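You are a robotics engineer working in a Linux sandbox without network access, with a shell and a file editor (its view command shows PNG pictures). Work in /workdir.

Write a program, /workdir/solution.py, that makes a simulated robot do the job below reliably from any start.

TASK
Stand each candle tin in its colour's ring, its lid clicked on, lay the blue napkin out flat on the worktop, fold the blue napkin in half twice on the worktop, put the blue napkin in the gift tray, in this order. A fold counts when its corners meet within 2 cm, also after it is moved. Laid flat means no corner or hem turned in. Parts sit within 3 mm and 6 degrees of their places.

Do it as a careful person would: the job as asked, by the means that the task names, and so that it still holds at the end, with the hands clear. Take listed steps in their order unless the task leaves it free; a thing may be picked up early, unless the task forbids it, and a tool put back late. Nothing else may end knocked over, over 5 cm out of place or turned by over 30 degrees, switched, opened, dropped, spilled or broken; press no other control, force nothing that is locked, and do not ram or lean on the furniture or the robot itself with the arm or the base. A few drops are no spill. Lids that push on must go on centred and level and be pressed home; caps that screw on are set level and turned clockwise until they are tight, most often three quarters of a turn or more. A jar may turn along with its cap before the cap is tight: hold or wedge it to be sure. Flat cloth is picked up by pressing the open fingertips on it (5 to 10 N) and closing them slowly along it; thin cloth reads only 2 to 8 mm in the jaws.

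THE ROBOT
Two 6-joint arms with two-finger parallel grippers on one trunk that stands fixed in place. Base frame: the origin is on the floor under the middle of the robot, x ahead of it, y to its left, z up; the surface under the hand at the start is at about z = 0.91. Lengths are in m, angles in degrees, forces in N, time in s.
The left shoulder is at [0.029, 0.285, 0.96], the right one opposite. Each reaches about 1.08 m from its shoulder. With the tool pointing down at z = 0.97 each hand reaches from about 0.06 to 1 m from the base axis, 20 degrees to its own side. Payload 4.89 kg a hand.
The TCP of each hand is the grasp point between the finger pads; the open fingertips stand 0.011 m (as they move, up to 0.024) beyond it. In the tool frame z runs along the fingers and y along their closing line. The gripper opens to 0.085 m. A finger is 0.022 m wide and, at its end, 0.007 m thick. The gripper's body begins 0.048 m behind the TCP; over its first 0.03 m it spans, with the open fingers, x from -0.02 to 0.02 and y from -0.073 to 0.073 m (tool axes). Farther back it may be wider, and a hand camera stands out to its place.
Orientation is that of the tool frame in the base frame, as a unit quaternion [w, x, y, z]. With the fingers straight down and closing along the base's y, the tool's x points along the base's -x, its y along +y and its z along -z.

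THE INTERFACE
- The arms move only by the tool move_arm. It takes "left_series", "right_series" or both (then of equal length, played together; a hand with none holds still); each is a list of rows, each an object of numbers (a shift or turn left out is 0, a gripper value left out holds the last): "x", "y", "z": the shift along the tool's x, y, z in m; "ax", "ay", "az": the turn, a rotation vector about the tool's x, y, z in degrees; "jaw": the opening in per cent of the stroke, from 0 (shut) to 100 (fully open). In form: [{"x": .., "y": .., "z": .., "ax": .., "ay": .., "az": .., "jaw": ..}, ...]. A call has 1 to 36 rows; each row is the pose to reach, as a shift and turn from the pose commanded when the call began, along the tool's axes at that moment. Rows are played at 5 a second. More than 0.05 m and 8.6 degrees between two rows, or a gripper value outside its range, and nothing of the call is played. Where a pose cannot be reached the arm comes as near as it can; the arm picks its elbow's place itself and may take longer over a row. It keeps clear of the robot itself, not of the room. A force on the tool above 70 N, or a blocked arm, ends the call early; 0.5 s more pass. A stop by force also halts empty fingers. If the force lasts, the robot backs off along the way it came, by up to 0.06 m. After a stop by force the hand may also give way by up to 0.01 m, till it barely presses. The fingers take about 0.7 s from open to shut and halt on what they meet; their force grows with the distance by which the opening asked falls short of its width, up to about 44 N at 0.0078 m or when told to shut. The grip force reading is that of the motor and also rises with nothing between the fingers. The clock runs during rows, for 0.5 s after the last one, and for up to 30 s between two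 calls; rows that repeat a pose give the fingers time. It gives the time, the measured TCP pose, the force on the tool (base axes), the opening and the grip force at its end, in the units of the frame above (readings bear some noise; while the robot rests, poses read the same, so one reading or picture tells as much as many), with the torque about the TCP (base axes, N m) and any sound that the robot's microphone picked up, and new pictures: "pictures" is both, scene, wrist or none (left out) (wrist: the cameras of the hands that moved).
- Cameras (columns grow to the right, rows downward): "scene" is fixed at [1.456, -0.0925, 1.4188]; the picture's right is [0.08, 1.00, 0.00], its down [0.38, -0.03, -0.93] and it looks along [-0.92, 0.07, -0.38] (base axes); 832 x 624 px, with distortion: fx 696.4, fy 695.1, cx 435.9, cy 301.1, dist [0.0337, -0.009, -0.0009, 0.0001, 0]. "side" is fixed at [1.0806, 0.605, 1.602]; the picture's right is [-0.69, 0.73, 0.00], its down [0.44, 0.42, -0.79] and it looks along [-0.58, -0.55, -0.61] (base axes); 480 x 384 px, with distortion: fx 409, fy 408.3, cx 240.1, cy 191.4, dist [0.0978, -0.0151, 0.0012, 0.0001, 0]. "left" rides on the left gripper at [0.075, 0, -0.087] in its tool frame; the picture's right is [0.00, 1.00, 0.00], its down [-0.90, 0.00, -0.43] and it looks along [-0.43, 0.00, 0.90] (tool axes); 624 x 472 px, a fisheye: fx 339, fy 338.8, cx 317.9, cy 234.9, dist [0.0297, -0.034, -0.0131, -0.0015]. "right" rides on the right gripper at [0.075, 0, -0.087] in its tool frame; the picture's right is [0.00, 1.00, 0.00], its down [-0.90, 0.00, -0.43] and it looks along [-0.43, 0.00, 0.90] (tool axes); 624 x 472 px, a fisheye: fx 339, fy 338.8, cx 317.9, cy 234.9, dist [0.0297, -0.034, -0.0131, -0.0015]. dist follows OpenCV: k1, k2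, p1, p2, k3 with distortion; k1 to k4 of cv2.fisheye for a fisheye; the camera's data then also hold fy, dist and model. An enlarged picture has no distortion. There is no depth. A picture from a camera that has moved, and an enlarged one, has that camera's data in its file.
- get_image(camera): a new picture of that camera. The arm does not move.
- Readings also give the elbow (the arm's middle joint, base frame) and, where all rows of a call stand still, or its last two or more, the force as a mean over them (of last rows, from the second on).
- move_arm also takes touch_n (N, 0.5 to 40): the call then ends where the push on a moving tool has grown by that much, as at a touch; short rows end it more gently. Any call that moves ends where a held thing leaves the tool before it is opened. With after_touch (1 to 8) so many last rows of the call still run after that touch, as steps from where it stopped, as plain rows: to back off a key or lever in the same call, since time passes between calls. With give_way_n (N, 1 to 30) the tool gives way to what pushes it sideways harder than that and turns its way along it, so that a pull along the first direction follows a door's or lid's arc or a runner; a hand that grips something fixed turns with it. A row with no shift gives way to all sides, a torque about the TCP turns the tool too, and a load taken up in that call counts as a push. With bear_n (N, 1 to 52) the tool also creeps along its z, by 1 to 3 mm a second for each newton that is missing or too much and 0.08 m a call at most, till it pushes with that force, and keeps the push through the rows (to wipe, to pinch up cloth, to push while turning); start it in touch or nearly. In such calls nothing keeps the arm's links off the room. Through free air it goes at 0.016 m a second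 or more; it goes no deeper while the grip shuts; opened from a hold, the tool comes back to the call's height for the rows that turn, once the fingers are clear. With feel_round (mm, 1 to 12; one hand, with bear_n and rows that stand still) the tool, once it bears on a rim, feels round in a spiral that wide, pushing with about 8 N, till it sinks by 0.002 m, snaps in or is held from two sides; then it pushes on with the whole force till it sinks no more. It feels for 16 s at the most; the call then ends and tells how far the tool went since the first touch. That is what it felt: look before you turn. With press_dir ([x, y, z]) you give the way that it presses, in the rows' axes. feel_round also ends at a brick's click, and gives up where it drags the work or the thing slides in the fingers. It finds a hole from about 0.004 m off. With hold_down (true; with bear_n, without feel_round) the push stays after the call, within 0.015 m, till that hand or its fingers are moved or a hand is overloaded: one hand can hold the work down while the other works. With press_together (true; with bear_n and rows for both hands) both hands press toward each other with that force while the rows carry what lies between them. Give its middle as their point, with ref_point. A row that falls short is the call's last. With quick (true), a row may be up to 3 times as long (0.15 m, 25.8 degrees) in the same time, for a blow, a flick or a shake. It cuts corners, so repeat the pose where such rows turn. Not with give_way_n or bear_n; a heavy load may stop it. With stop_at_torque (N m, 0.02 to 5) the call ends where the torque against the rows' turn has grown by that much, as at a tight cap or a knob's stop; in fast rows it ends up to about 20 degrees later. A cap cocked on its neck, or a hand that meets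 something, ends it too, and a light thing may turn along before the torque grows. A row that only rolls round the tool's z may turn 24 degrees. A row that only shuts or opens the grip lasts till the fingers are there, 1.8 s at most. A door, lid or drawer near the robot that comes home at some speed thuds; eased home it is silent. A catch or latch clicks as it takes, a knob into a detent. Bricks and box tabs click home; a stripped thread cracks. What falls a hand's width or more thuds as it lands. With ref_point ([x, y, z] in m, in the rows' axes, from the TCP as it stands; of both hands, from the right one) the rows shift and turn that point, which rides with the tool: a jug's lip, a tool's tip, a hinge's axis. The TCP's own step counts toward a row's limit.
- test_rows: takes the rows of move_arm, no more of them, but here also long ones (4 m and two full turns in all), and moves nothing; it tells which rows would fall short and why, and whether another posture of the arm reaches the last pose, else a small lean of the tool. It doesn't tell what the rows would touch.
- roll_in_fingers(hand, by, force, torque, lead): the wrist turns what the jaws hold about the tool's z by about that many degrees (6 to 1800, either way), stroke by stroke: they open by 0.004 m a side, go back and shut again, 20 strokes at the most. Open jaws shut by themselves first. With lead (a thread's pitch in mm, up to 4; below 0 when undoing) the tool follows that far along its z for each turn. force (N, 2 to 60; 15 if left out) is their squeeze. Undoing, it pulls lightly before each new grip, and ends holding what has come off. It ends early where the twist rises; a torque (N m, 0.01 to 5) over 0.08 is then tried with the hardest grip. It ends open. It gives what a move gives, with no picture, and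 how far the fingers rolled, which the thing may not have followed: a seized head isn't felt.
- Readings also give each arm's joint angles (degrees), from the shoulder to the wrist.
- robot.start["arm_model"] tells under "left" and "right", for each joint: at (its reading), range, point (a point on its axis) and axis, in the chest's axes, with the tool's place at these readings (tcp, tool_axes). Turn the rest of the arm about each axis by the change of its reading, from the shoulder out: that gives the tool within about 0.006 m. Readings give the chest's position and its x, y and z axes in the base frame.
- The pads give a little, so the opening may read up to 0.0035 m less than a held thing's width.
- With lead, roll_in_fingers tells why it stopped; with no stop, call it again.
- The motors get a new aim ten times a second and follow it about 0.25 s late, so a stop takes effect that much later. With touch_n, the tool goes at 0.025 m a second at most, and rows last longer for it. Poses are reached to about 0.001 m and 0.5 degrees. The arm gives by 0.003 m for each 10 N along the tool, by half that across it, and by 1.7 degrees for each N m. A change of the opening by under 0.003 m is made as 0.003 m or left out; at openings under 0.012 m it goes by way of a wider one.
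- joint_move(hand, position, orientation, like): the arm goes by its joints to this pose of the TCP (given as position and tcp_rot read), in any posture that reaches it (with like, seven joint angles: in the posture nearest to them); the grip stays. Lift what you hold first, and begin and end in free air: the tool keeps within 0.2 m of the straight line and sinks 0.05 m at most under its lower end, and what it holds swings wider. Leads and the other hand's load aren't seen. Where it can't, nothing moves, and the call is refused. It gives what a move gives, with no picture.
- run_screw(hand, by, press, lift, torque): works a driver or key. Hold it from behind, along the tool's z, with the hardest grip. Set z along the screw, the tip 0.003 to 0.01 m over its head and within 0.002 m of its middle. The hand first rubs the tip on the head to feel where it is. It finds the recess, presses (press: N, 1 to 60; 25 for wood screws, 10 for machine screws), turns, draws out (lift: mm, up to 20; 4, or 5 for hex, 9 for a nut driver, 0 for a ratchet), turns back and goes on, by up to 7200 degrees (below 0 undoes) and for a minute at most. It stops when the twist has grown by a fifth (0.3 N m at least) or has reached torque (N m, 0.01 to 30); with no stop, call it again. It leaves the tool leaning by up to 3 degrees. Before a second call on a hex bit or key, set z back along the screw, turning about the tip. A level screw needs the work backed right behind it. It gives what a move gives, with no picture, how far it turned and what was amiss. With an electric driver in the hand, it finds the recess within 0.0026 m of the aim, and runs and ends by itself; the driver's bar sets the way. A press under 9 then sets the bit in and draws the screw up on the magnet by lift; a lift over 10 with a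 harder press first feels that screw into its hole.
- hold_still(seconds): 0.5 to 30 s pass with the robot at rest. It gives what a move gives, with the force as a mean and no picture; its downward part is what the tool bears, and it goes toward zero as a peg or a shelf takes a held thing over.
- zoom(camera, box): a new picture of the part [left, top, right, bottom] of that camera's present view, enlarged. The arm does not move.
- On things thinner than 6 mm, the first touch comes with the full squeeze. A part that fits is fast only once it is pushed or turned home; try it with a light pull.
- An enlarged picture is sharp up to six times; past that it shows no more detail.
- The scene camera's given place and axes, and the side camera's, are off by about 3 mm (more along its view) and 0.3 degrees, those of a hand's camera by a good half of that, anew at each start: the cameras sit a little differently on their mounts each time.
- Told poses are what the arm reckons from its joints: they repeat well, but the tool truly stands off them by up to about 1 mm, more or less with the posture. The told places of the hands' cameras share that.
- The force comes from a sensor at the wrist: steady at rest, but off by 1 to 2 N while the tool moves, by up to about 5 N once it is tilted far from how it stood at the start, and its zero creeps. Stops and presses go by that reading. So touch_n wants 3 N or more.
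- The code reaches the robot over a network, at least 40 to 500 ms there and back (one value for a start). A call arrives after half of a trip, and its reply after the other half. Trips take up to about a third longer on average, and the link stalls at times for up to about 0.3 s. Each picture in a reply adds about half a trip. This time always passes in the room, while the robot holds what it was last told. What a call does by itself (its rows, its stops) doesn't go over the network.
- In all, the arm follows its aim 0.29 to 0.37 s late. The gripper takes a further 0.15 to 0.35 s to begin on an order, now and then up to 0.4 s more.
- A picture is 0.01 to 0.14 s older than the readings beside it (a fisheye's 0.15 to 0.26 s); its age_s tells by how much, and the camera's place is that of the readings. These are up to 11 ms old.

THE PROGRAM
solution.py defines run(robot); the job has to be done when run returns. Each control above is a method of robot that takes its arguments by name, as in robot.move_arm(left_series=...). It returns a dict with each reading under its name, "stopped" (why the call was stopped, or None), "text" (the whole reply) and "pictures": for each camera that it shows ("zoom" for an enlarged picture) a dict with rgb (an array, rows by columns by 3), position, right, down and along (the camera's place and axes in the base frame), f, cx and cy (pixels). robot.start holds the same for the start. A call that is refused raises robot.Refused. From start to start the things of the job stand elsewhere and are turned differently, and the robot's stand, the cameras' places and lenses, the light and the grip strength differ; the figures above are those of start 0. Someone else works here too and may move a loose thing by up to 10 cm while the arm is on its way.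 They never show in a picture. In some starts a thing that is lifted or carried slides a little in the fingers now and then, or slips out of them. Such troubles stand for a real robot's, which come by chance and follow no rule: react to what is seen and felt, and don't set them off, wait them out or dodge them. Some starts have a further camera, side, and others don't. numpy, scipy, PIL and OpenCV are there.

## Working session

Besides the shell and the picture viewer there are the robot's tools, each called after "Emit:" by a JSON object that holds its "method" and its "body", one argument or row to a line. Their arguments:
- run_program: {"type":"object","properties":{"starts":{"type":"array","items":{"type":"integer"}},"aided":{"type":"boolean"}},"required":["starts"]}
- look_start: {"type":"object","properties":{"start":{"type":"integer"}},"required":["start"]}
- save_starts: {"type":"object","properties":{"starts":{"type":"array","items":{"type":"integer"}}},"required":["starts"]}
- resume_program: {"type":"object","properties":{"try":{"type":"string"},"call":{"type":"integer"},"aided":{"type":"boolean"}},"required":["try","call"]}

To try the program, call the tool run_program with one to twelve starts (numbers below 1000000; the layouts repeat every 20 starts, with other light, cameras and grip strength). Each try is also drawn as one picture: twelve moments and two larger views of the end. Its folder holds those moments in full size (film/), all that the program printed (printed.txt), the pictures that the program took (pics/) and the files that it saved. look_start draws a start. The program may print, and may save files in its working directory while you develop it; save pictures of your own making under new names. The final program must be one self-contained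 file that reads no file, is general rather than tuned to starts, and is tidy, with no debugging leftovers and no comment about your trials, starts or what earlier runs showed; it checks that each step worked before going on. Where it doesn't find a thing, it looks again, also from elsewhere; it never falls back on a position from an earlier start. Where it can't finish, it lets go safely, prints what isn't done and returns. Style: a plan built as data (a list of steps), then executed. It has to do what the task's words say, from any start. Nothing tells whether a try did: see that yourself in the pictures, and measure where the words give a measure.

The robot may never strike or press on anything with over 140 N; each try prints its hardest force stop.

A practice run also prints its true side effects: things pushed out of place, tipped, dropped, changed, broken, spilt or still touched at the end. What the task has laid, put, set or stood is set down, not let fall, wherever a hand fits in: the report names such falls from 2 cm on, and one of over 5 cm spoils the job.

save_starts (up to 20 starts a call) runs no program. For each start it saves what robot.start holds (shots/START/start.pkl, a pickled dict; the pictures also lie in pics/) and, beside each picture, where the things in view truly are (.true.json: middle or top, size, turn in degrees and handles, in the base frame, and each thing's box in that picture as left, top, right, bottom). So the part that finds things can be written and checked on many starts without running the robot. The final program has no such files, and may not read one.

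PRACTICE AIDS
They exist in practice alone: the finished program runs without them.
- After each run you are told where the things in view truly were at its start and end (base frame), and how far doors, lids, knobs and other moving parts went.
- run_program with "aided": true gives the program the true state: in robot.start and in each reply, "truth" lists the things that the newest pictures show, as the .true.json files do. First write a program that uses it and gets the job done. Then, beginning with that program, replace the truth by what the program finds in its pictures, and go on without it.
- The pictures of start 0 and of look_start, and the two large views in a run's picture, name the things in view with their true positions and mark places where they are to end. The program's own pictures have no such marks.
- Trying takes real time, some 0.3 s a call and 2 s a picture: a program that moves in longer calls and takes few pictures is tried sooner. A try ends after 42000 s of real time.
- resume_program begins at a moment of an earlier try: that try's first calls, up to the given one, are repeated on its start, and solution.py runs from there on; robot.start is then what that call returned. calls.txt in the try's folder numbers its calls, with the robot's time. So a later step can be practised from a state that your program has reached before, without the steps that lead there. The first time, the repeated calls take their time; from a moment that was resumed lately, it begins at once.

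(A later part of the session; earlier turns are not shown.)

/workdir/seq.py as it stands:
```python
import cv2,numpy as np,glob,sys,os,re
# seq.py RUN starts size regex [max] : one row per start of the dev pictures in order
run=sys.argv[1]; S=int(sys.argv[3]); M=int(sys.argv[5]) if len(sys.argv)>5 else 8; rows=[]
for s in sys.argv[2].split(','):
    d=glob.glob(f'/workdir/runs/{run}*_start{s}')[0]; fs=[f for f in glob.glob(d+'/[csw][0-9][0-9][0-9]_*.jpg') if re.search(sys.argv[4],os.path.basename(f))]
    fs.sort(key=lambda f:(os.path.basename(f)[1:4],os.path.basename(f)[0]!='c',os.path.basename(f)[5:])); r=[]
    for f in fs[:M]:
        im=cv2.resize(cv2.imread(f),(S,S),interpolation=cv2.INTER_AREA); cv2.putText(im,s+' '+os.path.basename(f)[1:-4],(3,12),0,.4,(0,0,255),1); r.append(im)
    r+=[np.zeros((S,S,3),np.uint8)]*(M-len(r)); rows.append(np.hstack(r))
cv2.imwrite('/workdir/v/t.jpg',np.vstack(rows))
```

Emit:
{"method": "run_program", "body": {
  "starts": [100,102,103,105,107,108,109,111,113,119],
  "aided": true
}}

```text
start 100: the program ran to its end; ended at 482 s after 181 calls; force stops 0; side effects: none; picture: runs/020_start100/film.png
truly, at the start (base frame, m): candle tin middle [0.529, -0.453, 0.927], turned -87.0 degrees; candle tin middle [0.504, -0.334, 0.927], turned 94.0 degrees; candle tin middle [0.674, -0.12, 0.927], turned -10.0 degrees; candle tin middle [0.695, -0.254, 0.927], turned 95.0 degrees; tin lid middle [0.529, -0.182, 0.916], turned -97.0 degrees; tin lid middle [0.582, -0.378, 0.916], turned -171.0 degrees; tin lid middle [0.614, -0.256, 0.916], turned -177.0 degrees; tin lid middle [0.674, -0.405, 0.916], turned 171.0 degrees; blue napkin middle [0.613, 0.075, 0.928], its own corners [[0.638, 0.116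, 0.911], [0.683, 0.031, 0.911], [0.551, -0.025, 0.911], [0.522, 0.183, 0.911]], 30% lying open; worktop top [0.85, 0.12, 0.91], turned -90.0 degrees; gift tray top [0.605, 0.364, 0.914], turned -90.0 degrees; gift tray middle [0.605, 0.44, 0.922], turned -90.0 degrees
truly, at the end (base frame, m): candle tin middle [0.529, -0.453, 0.927], turned -87.0 degrees; candle tin middle [0.504, -0.334, 0.927], turned 94.0 degrees; candle tin middle [0.674, -0.12, 0.927], turned -10.0 degrees; candle tin middle [0.695, -0.254, 0.927], turned 95.0 degrees; tin lid middle [0.529, -0.182, 0.916], turned -97.0 degrees; tin lid middle [0.582, -0.378, 0.916], turned -171.0 degrees; tin lid middle [0.614, -0.256, 0.916], turned -177.0 degrees; tin lid middle [0.674, -0.405, 0.916], turned 171.0 degrees; blue napkin middle [0.591, 0.361, 0.917], its own corners [[0.522, 0.294, 0.921], [0.518, 0.292, 0.918], [0.519, 0.29, 0.917], [0.527, 0.292, 0.924]], 26% lying open; worktop top [0.85, 0.12, 0.91], turned -90.0 degrees; gift tray top [0.605, 0.364, 0.914], turned -90.0 degrees; gift tray middle [0.605, 0.44, 0.922], turned -90.0 degrees; whelk shell middle [0.761, 0.372, 0.923], turned 64.0 degrees; cockle shell middle [0.76, 0.422, 0.921], turned -74.0 degrees; scallop shell middle [0.776, 0.316, 0.919], turned -134.0 degrees; scallop shell middle [0.768, 0.488, 0.92], turned -86.0 degrees
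truly, parts that move: kitchen scale tare button slides from 0 (shut) to 2 (open) mm: -0 at the start, -0 to -0 on the way, -0 at the end; top linen drawer unit drawer slides from 0 (shut) to 475 (open) mm: -0 at the start, -0 to -0 on the way, -0 at the end; right glassware cupboard door turns from 0 (shut) to 94 (open) degrees: 0 at the start, 0 to 0 on the way, 0 at the end
65 trouble with "the napkin laid out flat": the fingers did not take the cloth
92 trouble with "the napkin laid out flat": the fingers did not take the cloth
119 trouble with "the napkin laid out flat": the fingers did not take the cloth
233 trouble with "the napkin folded once": the corners do not meet

start 102: the program ran to its end; ended at 249 s after 100 calls; force stops 0; side effects: none; picture: runs/020_start102/film.png
truly, at the start (base frame, m): candle tin middle [0.471, -0.304, 0.927], turned -1.0 degrees; candle tin middle [0.487, -0.404, 0.927], turned -79.0 degrees; candle tin middle [0.596, -0.226, 0.927], turned 100.0 degrees; candle tin middle [0.63, -0.377, 0.927], turned 138.0 degrees; tin lid middle [0.523, -0.505, 0.916], turned -105.0 degrees; tin lid middle [0.462, -0.605, 0.916], turned -31.0 degrees; tin lid middle [0.629, -0.483, 0.916], turned 169.0 degrees; tin lid middle [0.615, -0.58, 0.916], turned -132.0 degrees; blue napkin middle [0.568, -0.054, 0.927], its own corners [[0.59, -0.032, 0.911], [0.615, -0.126, 0.911], [0.52, -0.135, 0.911], [0.504, 0.062, 0.911]], 30% lying open; worktop top [0.8, 0.02, 0.91], turned -90.0 degrees; gift tray top [0.555, 0.264, 0.914], turned -90.0 degrees; gift tray middle [0.555, 0.34, 0.922], turned -90.0 degrees; scallop shell middle [0.726, 0.216, 0.919], turned -134.0 degrees; whelk shell middle [0.711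, 0.272, 0.923], turned 64.0 degrees; whelk shell middle [0.785, 0.225, 0.926], turned 69.0 degrees; cockle shell middle [0.71, 0.322, 0.921], turned -74.0 degrees
truly, at the end (base frame, m): candle tin middle [0.471, -0.304, 0.927], turned -1.0 degrees; candle tin middle [0.487, -0.404, 0.927], turned -79.0 degrees; candle tin middle [0.596, -0.226, 0.927], turned 100.0 degrees; candle tin middle [0.63, -0.377, 0.927], turned 138.0 degrees; tin lid middle [0.523, -0.505, 0.916], turned -105.0 degrees; tin lid middle [0.462, -0.605, 0.916], turned -31.0 degrees; tin lid middle [0.629, -0.483, 0.916], turned 169.0 degrees; tin lid middle [0.615, -0.58, 0.916], turned -132.0 degrees; blue napkin middle [0.554, 0.259, 0.918], its own corners [[0.484, 0.188, 0.916], [0.48, 0.193, 0.928], [0.48, 0.195, 0.921], [0.484, 0.19, 0.917]], 27% lying open; worktop top [0.8, 0.02, 0.91], turned -90.0 degrees; gift tray top [0.555, 0.264, 0.914], turned -90.0 degrees; gift tray middle [0.555, 0.34, 0.922], turned -90.0 degrees; whelk shell middle [0.711, 0.272, 0.923], turned 64.0 degrees; cockle shell middle [0.71, 0.322, 0.921], turned -74.0 degrees; scallop shell middle [0.726, 0.216, 0.919], turned -134.0 degrees; scallop shell middle [0.718, 0.388, 0.92], turned -86.0 degrees
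truly, parts that move: kitchen scale tare button slides from 0 (shut) to 2 (open) mm: -0 at the start, -0 to -0 on the way, -0 at the end; top linen drawer unit drawer slides from 0 (shut) to 475 (open) mm: -0 at the start, -0 to -0 on the way, -0 at the end; right glassware cupboard door turns from 0 (shut) to 94 (open) degrees: 0 at the start, 0 to 0 on the way, 0 at the end

start 103: the program ran to its end; ended at 451 s after 220 calls; force stops 0; side effects: none; picture: runs/020_start103/film.png
truly, at the start (base frame, m): candle tin middle [0.619, -0.154, 0.927], turned -116.0 degrees; candle tin middle [0.581, -0.239, 0.927], turned 129.0 degrees; candle tin middle [0.707, -0.15, 0.927], turned 179.0 degrees; candle tin middle [0.711, -0.231, 0.927], turned 145.0 degrees; tin lid middle [0.567, -0.336, 0.916], turned -94.0 degrees; tin lid middle [0.599, -0.452, 0.916], turned 166.0 degrees; tin lid middle [0.72, -0.352, 0.916], turned -64.0 degrees; tin lid middle [0.726, -0.453, 0.916], turned 92.0 degrees; blue napkin middle [0.674, 0.081, 0.924], its own corners [[0.713, 0.114, 0.911], [0.737, 0.02, 0.911], [0.607, 0.001, 0.911], [0.626, 0.218, 0.911]], 31% lying open; worktop top [0.9, 0.17, 0.91], turned -90.0 degrees; gift tray top [0.655, 0.414, 0.914], turned -90.0 degrees; gift tray middle [0.655, 0.49, 0.922], turned -90.0 degrees
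truly, at the end (base frame, m): candle tin middle [0.619, -0.154, 0.927], turned -116.0 degrees; candle tin middle [0.581, -0.239, 0.927], turned 129.0 degrees; candle tin middle [0.707, -0.15, 0.927], turned 179.0 degrees; candle tin middle [0.711, -0.231, 0.927], turned 145.0 degrees; tin lid middle [0.567, -0.336, 0.916], turned -94.0 degrees; tin lid middle [0.599, -0.452, 0.916], turned 166.0 degrees; tin lid middle [0.72, -0.352, 0.916], turned -64.0 degrees; tin lid middle [0.726, -0.453, 0.916], turned 92.0 degrees; blue napkin middle [0.694, 0.105, 0.911], its own corners [[0.552, -0.044, 0.917], [0.549, 0.245, 0.917], [0.814, 0.254, 0.911], [0.817, -0.041, 0.911]], 97% lying open; worktop top [0.9, 0.17, 0.91], turned -90.0 degrees; gift tray top [0.655, 0.414, 0.914], turned -90.0 degrees; scallop shell middle [0.826, 0.366, 0.919], turned -134.0 degrees
truly, parts that move: kitchen scale tare button slides from 0 (shut) to 2 (open) mm: -0 at the start, -0 to -0 on the way, -0 at the end; top linen drawer unit drawer slides from 0 (shut) to 475 (open) mm: -0 at the start, -0 to -0 on the way, -0 at the end
136 trouble with "the napkin folded once": the corners do not meet
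205 trouble with "the napkin laid out flat": it does not lie flat yet
256 trouble with "the napkin laid out flat": it does not lie flat yet
334 trouble with "the napkin folded once": the corners do not meet
401 trouble with "the napkin laid out flat": it does not lie flat yet
448 trouble with "the napkin laid out flat": it does not lie flat yet
451 NOT DONE: the napkin laid out flat
451 NOT DONE: the napkin folded once
451 NOT DONE: the napkin folded twice
451 NOT DONE: the napkin put in the tray

start 105: the program ran to its end; ended at 246 s after 103 calls; force stops 0; side effects: none; picture: runs/020_start105/film.png
truly, at the start (base frame, m): candle tin middle [0.603, -0.361, 0.927], turned 167.0 degrees; candle tin middle [0.597, -0.454, 0.927], turned 135.0 degrees; candle tin middle [0.757, -0.227, 0.927], turned -35.0 degrees; candle tin middle [0.709, -0.373, 0.927], turned 35.0 degrees; tin lid middle [0.682, -0.494, 0.916], turned 12.0 degrees; tin lid middle [0.631, -0.595, 0.916], turned 29.0 degrees; tin lid middle [0.765, -0.457, 0.916], turned -172.0 degrees; tin lid middle [0.764, -0.583, 0.916], turned -133.0 degrees; blue napkin middle [0.721, -0.024, 0.924], its own corners [[0.763, 0.006, 0.911], [0.793, -0.084, 0.911], [0.615, -0.101, 0.911], [0.669, 0.106, 0.911]], 33% lying open; worktop top [0.95, 0.02, 0.91], turned -90.0 degrees; gift tray top [0.705, 0.264, 0.914], turned -90.0 degrees; gift tray middle [0.705, 0.34, 0.922], turned -90.0 degrees
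truly, at the end (base frame, m): candle tin middle [0.603, -0.361, 0.927], turned 167.0 degrees; candle tin middle [0.597, -0.454, 0.927], turned 135.0 degrees; candle tin middle [0.792, -0.242, 0.927], turned -68.0 degrees; candle tin middle [0.709, -0.373, 0.927], turned 35.0 degrees; tin lid middle [0.682, -0.494, 0.916], turned 12.0 degrees; tin lid middle [0.631, -0.595, 0.916], turned 29.0 degrees; tin lid middle [0.765, -0.457, 0.916], turned -172.0 degrees; tin lid middle [0.764, -0.583, 0.916], turned -133.0 degrees; blue napkin middle [0.73, -0.081, 0.911], its own corners [[0.874, 0.068, 0.911], [0.872, -0.219, 0.911], [0.589, -0.228, 0.911], [0.581, 0.058, 0.912]], 98% lying open; worktop top [0.95, 0.02, 0.91], turned -90.0 degrees; gift tray top [0.705, 0.264, 0.914], turned -90.0 degrees
truly, parts that move: kitchen scale tare button slides from 0 (shut) to 2 (open) mm: -0 at the start, -0 to -0 on the way, -0 at the end; top linen drawer unit drawer slides from 0 (shut) to 475 (open) mm: -0 at the start, -0 to -0 on the way, -0 at the end
64 trouble with "the napkin laid out flat": the fingers did not take the cloth
90 trouble with "the napkin laid out flat": the fingers did not take the cloth
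115 trouble with "the napkin laid out flat": the fingers did not take the cloth
156 trouble with "the napkin laid out flat": the cloth slipped out of the fingers
245 NOT DONE: the napkin folded twice
245 NOT DONE: the napkin put in the tray

start 107: the program ran to its end; ended at 455 s after 189 calls; force stops 0; side effects: none; picture: runs/020_start107/film.png
truly, at the start (base frame, m): candle tin middle [0.502, -0.166, 0.927], turned 44.0 degrees; candle tin middle [0.541, -0.283, 0.927], turned 179.0 degrees; candle tin middle [0.683, -0.153, 0.927], turned -151.0 degrees; candle tin middle [0.665, -0.25, 0.927], turned -171.0 degrees; tin lid middle [0.535, -0.359, 0.916], turned -86.0 degrees; tin lid middle [0.51, -0.497, 0.916], turned -85.0 degrees; tin lid middle [0.68, -0.368, 0.916], turned -55.0 degrees; tin lid middle [0.588, -0.487, 0.916], turned -79.0 degrees; blue napkin middle [0.624, 0.022, 0.924], its own corners [[0.65, 0.06, 0.911], [0.703, -0.018, 0.911], [0.595, -0.08, 0.911], [0.525, 0.096, 0.911]], 33% lying open; worktop top [0.85, 0.12, 0.91], turned -90.0 degrees; gift tray top [0.605, 0.364, 0.914], turned -90.0 degrees; gift tray middle [0.605, 0.44, 0.922], turned -90.0 degrees; scallop shell middle [0.776, 0.316, 0.919], turned -134.0 degrees; whelk shell middle [0.761, 0.372, 0.923], turned 64.0 degrees; whelk shell middle [0.835, 0.325, 0.926], turned 69.0 degrees; cockle shell middle [0.76, 0.422, 0.921], turned -74.0 degrees
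truly, at the end (base frame, m): candle tin middle [0.502, -0.166, 0.927], turned 44.0 degrees; candle tin middle [0.541, -0.283, 0.927], turned 179.0 degrees; candle tin middle [0.683, -0.153, 0.927], turned -151.0 degrees; candle tin middle [0.665, -0.25, 0.927], turned -171.0 degrees; tin lid middle [0.535, -0.359, 0.916], turned -86.0 degrees; tin lid middle [0.51, -0.497, 0.916], turned -85.0 degrees; tin lid middle [0.68, -0.368, 0.916], turned -55.0 degrees; tin lid middle [0.588, -0.487, 0.916], turned -79.0 degrees; blue napkin middle [0.574, 0.043, 0.915], its own corners [[0.498, -0.095, 0.911], [0.477, 0.196, 0.911], [0.719, 0.072, 0.911], [0.488, -0.074, 0.911]], 57% lying open; worktop top [0.85, 0.12, 0.91], turned -90.0 degrees; gift tray top [0.605, 0.364, 0.914], turned -90.0 degrees; tea towel middle [0.84, -0.325, 0.913], its own corners [[0.726, -0.492, 0.911], [0.731, -0.49, 0.913], [0.73, -0.484, 0.914], [0.73, -0.479, 0.916]], 27% lying open; top linen drawer unit drawer middle [0.692, -0.255, 0.776], slid to -0.0 (shut 0.0, open 0.475); scallop shell middle [0.776, 0.316, 0.919], turned -134.0 degrees
truly, parts that move: kitchen scale tare button slides from 0 (shut) to 2 (open) mm: -0 at the start, -0 to -0 on the way, -0 at the end; top linen drawer unit drawer slides from 0 (shut) to 475 (open) mm: -0 at the start, -0 to -0 on the way, -0 at the end
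143 trouble with "the napkin folded once": forced
184 trouble with "the napkin laid out flat": the fingers did not take the cloth
272 trouble with "the napkin laid out flat": it does not lie flat yet
333 trouble with "the napkin laid out flat": it does not lie flat yet
394 trouble with "the napkin laid out flat": it does not lie flat yet
452 trouble with "the napkin laid out flat": it does not lie flat yet
455 NOT DONE: the napkin laid out flat
455 NOT DONE: the napkin folded once
455 NOT DONE: the napkin folded twice
455 NOT DONE: the napkin put in the tray

start 108: the program ran to its end; ended at 270 s after 113 calls; force stops 0; side effects: none; picture: runs/020_start108/film.png
truly, at the start (base frame, m): candle tin middle [0.753, -0.185, 0.927], turned -71.0 degrees; candle tin middle [0.662, -0.31, 0.927], turned -109.0 degrees; candle tin middle [0.726, -0.451, 0.927], turned 125.0 degrees; candle tin middle [0.758, -0.3, 0.927], turned 8.0 degrees; tin lid middle [0.628, -0.183, 0.916], turned -115.0 degrees; tin lid middle [0.602, -0.531, 0.916], turned -3.0 degrees; tin lid middle [0.629, -0.426, 0.916], turned 156.0 degrees; tin lid middle [0.716, -0.548, 0.916], turned 172.0 degrees; blue napkin middle [0.727, 0.007, 0.928], its own corners [[0.766, 0.037, 0.911], [0.792, -0.05, 0.911], [0.629, -0.049, 0.911], [0.708, 0.143, 0.911]], 31% lying open; worktop top [0.95, 0.07, 0.91], turned -90.0 degrees; gift tray top [0.705, 0.314, 0.914], turned -90.0 degrees; top linen drawer unit drawer middle [0.792, -0.305, 0.776], slid to -0.0 (shut 0.0, open 0.475); tea towel middle [0.94, -0.375, 0.913], its own corners [[0.826, -0.542, 0.911], [0.831, -0.54, 0.913], [0.83, -0.534, 0.914], [0.83, -0.529, 0.916]], 27% lying open
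truly, at the end (base frame, m): candle tin middle [0.753, -0.185, 0.927], turned -71.0 degrees; candle tin middle [0.662, -0.31, 0.927], turned -109.0 degrees; candle tin middle [0.726, -0.451, 0.927], turned 125.0 degrees; candle tin middle [0.758, -0.3, 0.927], turned 8.0 degrees; tin lid middle [0.628, -0.183, 0.916], turned -115.0 degrees; tin lid middle [0.602, -0.531, 0.916], turned -3.0 degrees; tin lid middle [0.629, -0.426, 0.916], turned 156.0 degrees; tin lid middle [0.716, -0.548, 0.916], turned 172.0 degrees; blue napkin middle [0.731, 0.063, 0.911], its own corners [[0.872, 0.215, 0.911], [0.879, -0.067, 0.911], [0.588, -0.085, 0.911], [0.694, 0.091, 0.911]], 90% lying open; worktop top [0.95, 0.07, 0.91], turned -90.0 degrees; gift tray top [0.705, 0.314, 0.914], turned -90.0 degrees; scallop shell middle [0.876, 0.266, 0.919], turned -134.0 degrees; whelk shell middle [0.861, 0.322, 0.923], turned 64.0 degrees
truly, parts that move: top linen drawer unit drawer slides from 0 (shut) to 475 (open) mm: -0 at the start, -0 to -0 on the way, -0 at the end; second linen drawer unit drawer slides from 0 (shut) to 475 (open) mm: 0 at the start, 0 to 0 on the way, 0 at the end
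56 trouble with "the napkin laid out flat": the fingers did not take the cloth
80 trouble with "the napkin laid out flat": the fingers did not take the cloth
113 trouble with "the napkin laid out flat": the fingers did not take the cloth
139 trouble with "the napkin laid out flat": the fingers did not take the cloth
175 trouble with "the napkin laid out flat": the fingers did not take the cloth
267 trouble with "the napkin laid out flat": it does not lie flat yet
270 NOT DONE: the napkin laid out flat
270 NOT DONE: the napkin folded once
270 NOT DONE: the napkin folded twice
270 NOT DONE: the napkin put in the tray

start 109: the program ran to its end; ended at 335 s after 143 calls; force stops 0; side effects: none; picture: runs/020_start109/film.png
truly, at the start (base frame, m): candle tin middle [0.682, -0.409, 0.927], turned 85.0 degrees; candle tin middle [0.539, -0.246, 0.927], turned 98.0 degrees; candle tin middle [0.638, -0.218, 0.927], turned -27.0 degrees; candle tin middle [0.647, -0.332, 0.927], turned 77.0 degrees; tin lid middle [0.511, -0.439, 0.916], turned -95.0 degrees; tin lid middle [0.531, -0.543, 0.916], turned -24.0 degrees; tin lid middle [0.522, -0.337, 0.916], turned 34.0 degrees; tin lid middle [0.67, -0.499, 0.916], turned -166.0 degrees; blue napkin middle [0.621, -0.003, 0.927], its own corners [[0.664, 0.032, 0.911], [0.684, -0.045, 0.911], [0.535, -0.08, 0.911], [0.592, 0.128, 0.911]], 32% lying open; worktop top [0.85, 0.07, 0.91], turned -90.0 degrees; gift tray top [0.605, 0.314, 0.914], turned -90.0 degrees; scallop shell middle [0.776, 0.266, 0.919], turned -134.0 degrees; gift tray middle [0.605, 0.39, 0.922], turned -90.0 degrees; whelk shell middle [0.761, 0.322, 0.923], turned 64.0 degrees; whelk shell middle [0.835, 0.275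, 0.926], turned 69.0 degrees; cockle shell middle [0.76, 0.372, 0.921], turned -74.0 degrees
truly, at the end (base frame, m): candle tin middle [0.682, -0.409, 0.927], turned 85.0 degrees; candle tin middle [0.525, -0.271, 0.927], turned 103.0 degrees; candle tin middle [0.798, -0.229, 0.927], turned -34.0 degrees; candle tin middle [0.647, -0.332, 0.927], turned 77.0 degrees; tin lid middle [0.511, -0.439, 0.916], turned -95.0 degrees; tin lid middle [0.531, -0.543, 0.916], turned -24.0 degrees; tin lid middle [0.522, -0.337, 0.916], turned 34.0 degrees; tin lid middle [0.67, -0.499, 0.916], turned -166.0 degrees; blue napkin middle [0.63, -0.004, 0.912], its own corners [[0.78, 0.14, 0.912], [0.751, -0.134, 0.929], [0.521, -0.093, 0.911], [0.492, 0.14, 0.913]], 92% lying open; worktop top [0.85, 0.07, 0.91], turned -90.0 degrees; gift tray top [0.605, 0.314, 0.914], turned -90.0 degrees; tea towel middle [0.866, -0.383, 0.914], its own corners [[0.718, -0.52, 0.911], [0.723, -0.519, 0.913], [0.724, -0.512, 0.914], [0.725, -0.508, 0.916]], 25% lying open; top linen drawer unit drawer middle [0.692, -0.305, 0.776], slid to -0.0 (shut 0.0, open 0.475)
truly, parts that move: kitchen scale tare button slides from 0 (shut) to 2 (open) mm: -0 at the start, -0 to -0 on the way, -0 at the end; top linen drawer unit drawer slides from 0 (shut) to 475 (open) mm: -0 at the start, -0 to -0 on the way, -0 at the end
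72 trouble with "the napkin laid out flat": the cloth slipped out of the fingers
171 trouble with "the napkin laid out flat": it does not lie flat yet
210 trouble with "the napkin laid out flat": it does not lie flat yet
246 trouble with "the napkin laid out flat": it does not lie flat yet
287 trouble with "the napkin laid out flat": it does not lie flat yet
331 trouble with "the napkin laid out flat": it does not lie flat yet
335 NOT DONE: the napkin laid out flat
335 NOT DONE: the napkin folded once
335 NOT DONE: the napkin folded twice
335 NOT DONE: the napkin put in the tray

start 111: the program ran to its end; ended at 313 s after 113 calls; force stops 0; side effects: none; picture: runs/020_start111/film.png
truly, at the start (base frame, m): candle tin middle [0.468, -0.319, 0.927], turned 105.0 degrees; candle tin middle [0.428, -0.458, 0.927], turned 81.0 degrees; candle tin middle [0.65, -0.268, 0.927], turned -97.0 degrees; candle tin middle [0.585, -0.436, 0.927], turned 41.0 degrees; tin lid middle [0.422, -0.549, 0.916], turned -92.0 degrees; tin lid middle [0.459, -0.627, 0.916], turned -83.0 degrees; tin lid middle [0.575, -0.546, 0.916], turned -88.0 degrees; tin lid middle [0.578, -0.624, 0.916], turned 165.0 degrees; blue napkin middle [0.518, -0.104, 0.927], its own corners [[0.544, -0.044, 0.911], [0.589, -0.129, 0.911], [0.486, -0.196, 0.911], [0.417, 0.0, 0.911]], 35% lying open; worktop top [0.75, -0.03, 0.91], turned -90.0 degrees; gift tray top [0.505, 0.214, 0.914], turned -90.0 degrees; scallop shell middle [0.676, 0.166, 0.919], turned -134.0 degrees; gift tray middle [0.505, 0.29, 0.922], turned -90.0 degrees; whelk shell middle [0.66, 0.222, 0.923], turned 64.0 degrees; whelk shell middle [0.735, 0.175, 0.926], turned 69.0 degrees; cockle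 shell middle [0.66, 0.272, 0.921], turned -74.0 degrees
truly, at the end (base frame, m): candle tin middle [0.468, -0.319, 0.927], turned 105.0 degrees; candle tin middle [0.428, -0.458, 0.927], turned 81.0 degrees; candle tin middle [0.65, -0.268, 0.927], turned -97.0 degrees; candle tin middle [0.585, -0.436, 0.927], turned 41.0 degrees; tin lid middle [0.422, -0.549, 0.916], turned -92.0 degrees; tin lid middle [0.459, -0.627, 0.916], turned -83.0 degrees; tin lid middle [0.575, -0.546, 0.916], turned -88.0 degrees; tin lid middle [0.578, -0.624, 0.916], turned 165.0 degrees; blue napkin middle [0.494, -0.129, 0.916], its own corners [[0.646, -0.031, 0.911], [0.578, -0.223, 0.911], [0.434, -0.147, 0.911], [0.409, -0.003, 0.928]], 56% lying open; worktop top [0.75, -0.03, 0.91], turned -90.0 degrees; gift tray top [0.505, 0.214, 0.914], turned -90.0 degrees; gift tray middle [0.505, 0.29, 0.922], turned -90.0 degrees; scallop shell middle [0.668, 0.338, 0.92], turned -86.0 degrees; cockle shell middle [0.66, 0.272, 0.921], turned -74.0 degrees; whelk shell middle [0.66, 0.222, 0.923], turned 64.0 degrees; whelk shell middle [0.73, 0.341, 0.926], turned -51.0 degrees
truly, parts that move: kitchen scale tare button slides from 0 (shut) to 2 (open) mm: -0 at the start, -0 to -0 on the way, -0 at the end; top linen drawer unit drawer slides from 0 (shut) to 475 (open) mm: -0 at the start, -0 to -0 on the way, -0 at the end
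78 trouble with "the napkin laid out flat": stopped in row 6 (right hand): the held thing left the tool
134 trouble with "the napkin laid out flat": it does not lie flat yet
176 trouble with "the napkin laid out flat": it does not lie flat yet
217 trouble with "the napkin laid out flat": it does not lie flat yet
250 trouble with "the napkin laid out flat": the fingers did not take the cloth
309 trouble with "the napkin laid out flat": it does not lie flat yet
312 NOT DONE: the napkin laid out flat
312 NOT DONE: the napkin folded once
312 NOT DONE: the napkin folded twice
312 NOT DONE: the napkin put in the tray

start 113: the program ran to its end; ended at 379 s after 147 calls; force stops 0; side effects: none; picture: runs/020_start113/film.png
truly, at the start (base frame, m): candle tin middle [0.532, -0.223, 0.927], turned -34.0 degrees; candle tin middle [0.53, -0.393, 0.927], turned -121.0 degrees; candle tin middle [0.678, -0.313, 0.927], turned -17.0 degrees; candle tin middle [0.616, -0.407, 0.927], turned 96.0 degrees; tin lid middle [0.532, -0.476, 0.916], turned -83.0 degrees; tin lid middle [0.545, -0.552, 0.916], turned -89.0 degrees; tin lid middle [0.66, -0.495, 0.916], turned -85.0 degrees; tin lid middle [0.661, -0.585, 0.916], turned -75.0 degrees; blue napkin middle [0.601, -0.052, 0.928], its own corners [[0.647, -0.01, 0.911], [0.673, -0.11, 0.911], [0.554, -0.129, 0.911], [0.525, 0.077, 0.911]], 32% lying open; worktop top [0.85, 0.02, 0.91], turned -90.0 degrees; gift tray top [0.605, 0.264, 0.914], turned -90.0 degrees; gift tray middle [0.605, 0.34, 0.922], turned -90.0 degrees; scallop shell middle [0.776, 0.216, 0.919], turned -134.0 degrees; whelk shell middle [0.76, 0.272, 0.923], turned 64.0 degrees; top linen drawer unit drawer middle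 [0.692, -0.355, 0.776], slid to -0.0 (shut 0.0, open 0.475)
truly, at the end (base frame, m): candle tin middle [0.532, -0.223, 0.927], turned -34.0 degrees; candle tin middle [0.53, -0.393, 0.927], turned -121.0 degrees; candle tin middle [0.678, -0.313, 0.927], turned -17.0 degrees; candle tin middle [0.616, -0.407, 0.927], turned 96.0 degrees; tin lid middle [0.532, -0.476, 0.916], turned -83.0 degrees; tin lid middle [0.545, -0.552, 0.916], turned -89.0 degrees; tin lid middle [0.66, -0.495, 0.916], turned -85.0 degrees; tin lid middle [0.661, -0.585, 0.916], turned -75.0 degrees; blue napkin middle [0.585, -0.009, 0.913], its own corners [[0.515, -0.073, 0.911], [0.515, -0.072, 0.915], [0.508, -0.068, 0.911], [0.515, -0.071, 0.911]], 25% lying open; worktop top [0.85, 0.02, 0.91], turned -90.0 degrees; gift tray top [0.605, 0.264, 0.914], turned -90.0 degrees; scallop shell middle [0.776, 0.216, 0.919], turned -134.0 degrees; whelk shell middle [0.835, 0.225, 0.926], turned 69.0 degrees; whelk shell middle [0.76, 0.272, 0.923], turned 64.0 degrees; top linen drawer unit drawer middle [0.692, -0.355, 0.776], slid to -0.0 (shut 0.0, open 0.475); cockle shell middle [0.889, 0.209, 0.921], turned -98.0 degrees
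truly, parts that move: top linen drawer unit drawer slides from 0 (shut) to 475 (open) mm: -0 at the start, -0 to -0 on the way, -0 at the end; kitchen scale tare button slides from 0 (shut) to 2 (open) mm: -0 at the start, -0 to -0 on the way, -0 at the end
96 trouble with "the napkin laid out flat": it does not lie flat yet
203 trouble with "the napkin folded twice": forced
249 trouble with "the napkin laid out flat": the fingers did not take the cloth
286 trouble with "the napkin laid out flat": the fingers did not take the cloth
334 trouble with "the napkin laid out flat": the fingers did not take the cloth
372 trouble with "the napkin laid out flat": the fingers did not take the cloth
379 NOT DONE: the napkin laid out flat
379 NOT DONE: the napkin folded once
379 NOT DONE: the napkin folded twice
379 NOT DONE: the napkin put in the tray

start 119: the program ran to its end; ended at 215 s after 84 calls; force stops 0; side effects: none; picture: runs/020_start119/film.png
truly, at the start (base frame, m): candle tin middle [0.569, -0.309, 0.927], turned -178.0 degrees; candle tin middle [0.541, -0.434, 0.927], turned -96.0 degrees; candle tin middle [0.724, -0.304, 0.927], turned -64.0 degrees; candle tin middle [0.717, -0.416, 0.927], turned 18.0 degrees; tin lid middle [0.568, -0.537, 0.916], turned 83.0 degrees; tin lid middle [0.583, -0.625, 0.916], turned -85.0 degrees; tin lid middle [0.673, -0.508, 0.916], turned -71.0 degrees; tin lid middle [0.709, -0.614, 0.916], turned 73.0 degrees; blue napkin middle [0.697, -0.095, 0.927], its own corners [[0.728, -0.058, 0.911], [0.755, -0.146, 0.911], [0.646, -0.198, 0.911], [0.58, -0.008, 0.911]], 30% lying open; worktop top [0.9, -0.03, 0.91], turned -90.0 degrees; gift tray top [0.655, 0.214, 0.914], turned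 -90.0 degrees
truly, at the end (base frame, m): candle tin middle [0.569, -0.309, 0.927], turned -178.0 degrees; candle tin middle [0.541, -0.434, 0.927], turned -96.0 degrees; candle tin middle [0.724, -0.304, 0.927], turned -64.0 degrees; candle tin middle [0.717, -0.416, 0.927], turned 18.0 degrees; tin lid middle [0.568, -0.537, 0.916], turned 83.0 degrees; tin lid middle [0.583, -0.625, 0.916], turned -85.0 degrees; tin lid middle [0.673, -0.508, 0.916], turned -71.0 degrees; tin lid middle [0.709, -0.614, 0.916], turned 73.0 degrees; blue napkin middle [0.695, -0.091, 0.926], its own corners [[0.729, -0.054, 0.911], [0.755, -0.146, 0.911], [0.646, -0.181, 0.911], [0.621, -0.009, 0.911]], 28% lying open; worktop top [0.9, -0.03, 0.91], turned -90.0 degrees; gift tray top [0.655, 0.214, 0.914], turned -90.0 degrees; scallop shell middle [0.826, 0.166, 0.919], turned -134.0 degrees; whelk shell middle [0.81, 0.222, 0.923], turned 64.0 degrees; gift tray middle [0.655, 0.29, 0.922], turned -90.0 degrees; whelk shell middle [0.885, 0.175, 0.926], turned 69.0 degrees; top linen drawer unit drawer middle [0.742, -0.405, 0.776], slid to -0.0 (shut 0.0, open 0.475)
truly, parts that move: kitchen scale tare button slides from 0 (shut) to 2 (open) mm: -0 at the start, -0 to -0 on the way, -0 at the end; top linen drawer unit drawer slides from 0 (shut) to 475 (open) mm: -0 at the start, -0 to -0 on the way, -0 at the end
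60 trouble with "the napkin laid out flat": the fingers did not take the cloth
86 trouble with "the napkin laid out flat": the fingers did not take the cloth
116 trouble with "the napkin laid out flat": the fingers did not take the cloth
146 trouble with "the napkin laid out flat": the fingers did not take the cloth
172 trouble with "the napkin laid out flat": the fingers did not take the cloth
209 trouble with "the napkin laid out flat": the fingers did not take the cloth
215 NOT DONE: the napkin laid out flat
215 NOT DONE: the napkin folded once
215 NOT DONE: the napkin folded twice
215 NOT DONE: the napkin put in the tray
```

```bash
cd /workdir && for s in 100 102 103; do awk '/fold_once/{f=1} f' runs/020_start$s/log.txt | grep -v 'held\|done\|cal ' | sed -e 's/ blunt \([0-9]*\) .*/ blunt \1/' | cut -c1-170; done; python3 seq.py 020 105,109,107,111,108,113,119 150 '^c' 13
```

```text
233 CLOTH q15 ['fold_once'] sides [148 282 140 249] bulge 9 area 0.454 turn -1 blunt 4
233   TRUE [[723, -5, 923], [438, -5, 900], [446, 0, 884], [721, 8, 924]] open 0.47 top 0.93 d [ 13  19 278 280 284 286]
233 trouble with "the napkin folded once": the corners do not meet
239 CLOTH q16 ['lay_flat'] sides [148 289 140 259] bulge 17 area 0.447 turn -1 blunt 12
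239   TRUE [[723, -5, 923], [438, -5, 900], [446, 0, 884], [721, 8, 924]] open 0.47 top 0.93 d [ 13  19 278 280 284 286]
256 CLOTH q17 ['lay_flat'] sides [143 290 137 287] bulge 4 area 0.484 turn -1 blunt 2
256   TRUE [[791, -8, 914], [505, -5, 916], [498, -1, 914], [780, 1, 916]] open 0.51 top 0.928 d [  8  14 275 282 286 293]
256 hem {'left': (array([0.51127314, 0.01126245]), -1.6758993607107584), 'right': (array([0.77384506, 0.00633203]), 180.16600285998985)}
281 half 0.13552371870680305
293 CLOTH q18 ['lay_flat'] sides [285 260 286 267] bulge 7 area 0.896 turn 1 blunt 3
293   TRUE [[457, -90, 884], [451, 200, 887], [718, 203, 911], [720, -84, 918]] open 0.93 top 0.918 d [265 268 287 290 392 393]
310 CLOTH q19 ['lay_flat'] sides [287 287 287 291] bulge 4 area 0.987 turn 1 blunt 3
310   TRUE [[479, -92, 911], [477, 202, 911], [769, 204, 911], [773, -85, 918]] open 1.0 top 0.918 d [289 292 294 294 412 414]
327 half 0.1365455029877954 False -0.0065928847 0.23079357
346 CLOTH q20 ['fold_once'] sides [147 273 141 274] bulge 6 area 0.466 turn -0 blunt 4
346   TRUE [[441, 0, 890], [726, -3, 911], [723, -4, 911], [437, -3, 898]] open 0.48 top 0.92 d [  3   9 283 286 286 289]
346 near end [0.0291 0.03  ] False
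363 CLOTH q21 ['fold_again'] sides [143 287 141 289] bulge 3 area 0.488 turn 0 blunt 2
363   TRUE [[444, -3, 910], [740, -3, 911], [738, -4, 911], [447, -6, 917]] open 0.5 top 0.917 d [  2   8 291 293 294 296]
363 near end [0.0204 0.0185] False
398 base [-0.0146 -0.0029] 0.6 0.8
414 CLOTH q23 ['fold_again'] sides [144 133 150 138] bulge 3 area 0.237 turn 0 blunt 2
414   TRUE [[450, -7, 916], [447, -8, 911], [447, -9, 910], [453, -9, 920]] open 0.26 top 0.922 d [ 1  5  6  7 11 12]
418 near end [0.0084 0.0057] True
436 CLOTH q25 ['put_in_tray'] sides [145 135 150 139] bulge 3 area 0.236 turn 0 blunt 2
436   TRUE [[440, -6, 912], [439, -7, 905], [440, -8, 905], [443, -8, 917]] open 0.26 top 0.922 d [ 1  6  7  7 12 13]
436 near end [0.0157 0.0145] True
481 CLOTH q26 ['put_in_tray'] sides [148 149 154 150] bulge 4 area 0.265 turn 0 blunt 2
481   TRUE [[522, 294, 921], [518, 292, 918], [519, 290, 917], [527, 292, 924]] open 0.26 top 0.929 d [ 2  5  6  6 11 11]
481 in bed [-0.013 -0.001]
481 {'over': -0.015}
126 CLOTH q12 ['fold_once'] sides [141 287 138 285] bulge 6 area 0.480 turn -1 blunt 2
126   TRUE [[701, -63, 913], [411, -56, 925], [412, -58, 915], [702, -59, 913]] open 0.52 top 0.925 d [  4  10 289 290 290 291]
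126 near end [0.0031 0.0024] True
140 CLOTH q13 ['fold_again'] sides [143 289 140 285] bulge 5 area 0.481 turn 0 blunt 2
140   TRUE [[691, -59, 913], [398, -56, 924], [399, -58, 912], [692, -56, 913]] open 0.49 top 0.924 d [  3  12 292 293 293 294]
140 near end [0.0134 0.0143] True
177 base [-0.0153  0.0191] -4.2 -0.4
190 CLOTH q15 ['fold_again'] sides [148 142 147 147] bulge 4 area 0.251 turn -6 blunt 2
190   TRUE [[391, -44, 906], [381, -39, 912], [383, -36, 909], [391, -42, 907]] open 0.26 top 0.928 d [ 2  5 10 12 12 13]
194 near end [0.0144 0.0273] False
209 CLOTH q17 ['put_in_tray'] sides [145 146 142 145] bulge 3 area 0.249 turn -0 blunt 2
209   TRUE [[401, -55, 911], [393, -51, 919], [394, -48, 916], [402, -53, 912]] open 0.27 top 0.924 d [ 2  4 10 11 12 12]
209 near end [0.0159 0.0184] False
248 CLOTH q18 ['put_in_tray'] sides [148 151 150 149] bulge 3 area 0.263 turn -2 blunt 3
248   TRUE [[484, 188, 916], [480, 193, 928], [480, 195, 921], [484, 190, 917]] open 0.27 top 0.928 d [ 2  7  8  9 12 14]
248 in bed [ 0.002 -0.002]
248 {'over': 0.013}
136 CLOTH q12 ['fold_once'] sides [144 275 141 245] bulge 11 area 0.443 turn -0 blunt 2
136   TRUE [[775, -5, 919], [491, -5, 899], [497, -2, 884], [774, -1, 916]] open 0.47 top 0.921 d [  5  16 279 280 284 285]
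136 trouble with "the napkin folded once": the corners do not meet
140 CLOTH q13 ['lay_flat'] sides [140 263 142 257] bulge 9 area 0.428 turn -1 blunt 1
140   TRUE [[775, -5, 919], [491, -5, 899], [497, -2, 884], [774, -1, 916]] open 0.47 top 0.921 d [  5  16 279 280 284 285]
156 CLOTH q14 ['lay_flat'] sides [141 289 142 285] bulge 4 area 0.478 turn 0 blunt 2
156   TRUE [[844, -6, 916], [555, -5, 916], [547, -2, 916], [843, -1, 914]] open 0.5 top 0.916 d [  5   9 288 289 296 297]
156 hem {'left': (array([0.56036526, 0.01035927]), -0.2624187643320113), 'right': (array([0.8233841, 0.0074673]), 182.7651054189963)}
178 half 0.134378122810058
189 CLOTH q15 ['lay_flat'] sides [297 103 292  58] bulge 31 area 0.339 turn -2 blunt 22
189   TRUE [[476, -34, 896], [505, 234, 873], [492, 97, 894], [492, -31, 889]] open 0.4 top 0.947 d [ 18 128 132 139 266 271]
191 CLOTH q16 ['lay_flat'] sides [299 121 291  70] bulge 35 area 0.371 turn -3 blunt 27
191   TRUE [[476, -34, 896], [505, 234, 873], [492, 97, 894], [492, -31, 889]] open 0.4 top 0.947 d [ 18 128 132 139 266 271]
205 CLOTH q17 ['lay_flat'] sides [284 140 278 104] bulge 26 area 0.450 turn 1 blunt 5
205   TRUE [[542, -47, 925], [533, 238, 911], [526, 112, 911], [551, -41, 911]] open 0.47 top 0.935 d [ 18 126 155 160 280 285]
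205 trouble with "the napkin laid out flat": it does not lie flat yet
210 CLOTH q18 ['lay_flat'] sides [286 140 277 104] bulge 24 area 0.449 turn 2 blunt 5
210   TRUE [[542, -47, 925], [533, 238, 911], [526, 112, 911], [551, -41, 911]] open 0.47 top 0.935 d [ 18 126 155 160 280 285]
211 CLOTH q19 ['lay_flat'] sides [284 141 278 104] bulge 26 area 0.452 turn 1 blunt 8
211   TRUE [[542, -47, 925], [533, 238, 911], [526, 112, 911], [551, -41, 911]] open 0.47 top 0.935 d [ 18 126 155 160 280 285]
211 hem {'left': (array([0.63247285, 0.22762754]), -80.75973941458926), 'right': (array([ 0.66710992, -0.0204673 ]), 92.79726362929588)}
229 half 0.12998232051489936
240 CLOTH q20 ['lay_flat'] sides [290 128 260 153] bulge 28 area 0.472 turn -2 blunt 9
240   TRUE [[605, -20, 911], [574, 266, 922], [643, 242, 911], [624, -48, 911]] open 0.52 top 0.922 d [ 34  74 265 288 291 318]
242 CLOTH q21 ['lay_flat'] sides [289 130 256 162] bulge 31 area 0.482 turn 0 blunt 10
242   TRUE [[605, -20, 911], [574, 266, 922], [643, 242, 911], [624, -48, 911]] open 0.52 top 0.922 d [ 34  74 265 288 291 318]
256 CLOTH q22 ['lay_flat'] sides [287 138 269 171] bulge 27 area 0.534 turn -1 blunt 2
256   TRUE [[673, -21, 911], [626, 266, 922], [706, 243, 911], [693, -49, 911]] open 0.57 top 0.93 d [ 34  84 266 291 292 322]
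256 trouble with "the napkin laid out flat": it does not lie flat yet
260 CLOTH q23 ['lay_flat'] sides [288 139 270 171] bulge 26 area 0.540 turn -1 blunt 1
260   TRUE [[673, -21, 911], [626, 266, 922], [706, 243, 911], [693, -49, 911]] open 0.57 top 0.93 d [ 34  84 266 291 292 322]
260 hem {'left': (array([0.69078067, 0.22828139]), -87.5999892811955), 'right': (array([ 0.67736601, -0.02573682]), 86.52666019656996)}
276 half 0.12987905579575246
288 CLOTH q24 ['lay_flat'] sides [279 256 282 256] bulge 14 area 0.832 turn 0 blunt 11
288   TRUE [[755, -30, 911], [749, 259, 923], [491, 260, 872], [490, -29, 872]] open 0.88 top 0.923 d [263 268 289 289 391 394]
303 CLOTH q25 ['lay_flat'] sides [286 285 285 288] bulge 7 area 0.970 turn 1 blunt 6
303   TRUE [[825, -29, 911], [817, 260, 923], [532, 263, 918], [537, -32, 924]] open 0.97 top 0.924 d [285 288 289 295 405 414]
317 half 0.13323810668664923 False 0.049438417 0.2750611
334 CLOTH q26 ['fold_once'] sides [138 264 138 257] bulge 14 area 0.429 turn 1 blunt 9
334   TRUE [[493, 3, 878], [759, 5, 923], [769, 26, 911], [503, 21, 881]] open 0.48 top 0.923 d [ 21  26 260 268 270 279]
334 trouble with "the napkin folded once": the corners do not meet
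338 CLOTH q27 ['lay_flat'] sides [137 261 139 258] bulge 6 area 0.424 turn 1 blunt 8
338   TRUE [[493, 3, 878], [759, 5, 923], [769, 26, 911], [503, 21, 881]] open 0.48 top 0.923 d [ 21  26 260 268 270 279]
354 CLOTH q28 ['lay_flat'] sides [140 290 138 287] bulge 5 area 0.474 turn 1 blunt 7
354   TRUE [[539, 0, 911], [828, 4, 923], [838, 25, 911], [542, 21, 911]] open 0.5 top 0.923 d [ 21  26 287 289 296 300]
354 hem {'left': (array([0.81605347, 0.01439477]), -177.70844106617852), 'right': (array([0.5600123 , 0.01225792]), -3.7376432016615695)}
374 half 0.12857643009038475
386 CLOTH q29 ['lay_flat'] sides [281 236 286 220] bulge 11 area 0.774 turn 3 blunt 4
386   TRUE [[490, -29, 877], [497, 252, 859], [718, 277, 911], [735, -16, 911]] open 0.83 top 0.916 d [228 248 282 293 362 383]
401 CLOTH q30 ['lay_flat'] sides [283 273 286 271] bulge 4 area 0.921 turn -2 blunt 5
401   TRUE [[540, -1, 924], [553, 284, 914], [817, 279, 911], [801, -17, 911]] open 0.95 top 0.924 d [262 264 285 296 390 394]
401 trouble with "the napkin laid out flat": it does not lie flat yet
405 CLOTH q31 ['lay_flat'] sides [281 272 286 271] bulge 4 area 0.920 turn -2 blunt 6
405   TRUE [[540, -1, 924], [553, 284, 914], [817, 279, 911], [801, -17, 911]] open 0.95 top 0.924 d [262 264 285 296 390 394]
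405 hem {'left': (array([0.56322833, 0.27022923]), -90.0512756748397), 'right': (array([0.55474716, 0.01731458]), 91.66516657248934)}
422 half 0.1269552832132488
433 CLOTH q32 ['lay_flat'] sides [282 232 285 241] bulge 5 area 0.799 turn 0 blunt 6
433   TRUE [[500, -38, 872], [496, 246, 875], [735, 254, 911], [733, -41, 911]] open 0.84 top 0.915 d [236 242 284 295 374 377]
448 CLOTH q33 ['lay_flat'] sides [284 268 288 268] bulge 8 area 0.927 turn 1 blunt 3
448   TRUE [[552, -44, 917], [549, 245, 917], [814, 254, 911], [817, -41, 911]] open 0.97 top 0.92 d [265 265 289 295 392 397]
448 trouble with "the napkin laid out flat": it does not lie flat yet
451 NOT DONE: the napkin laid out flat
451 NOT DONE: the napkin folded once
451 NOT DONE: the napkin folded twice
451 NOT DONE: the napkin put in the tray
451 {'over': -0.012}
```

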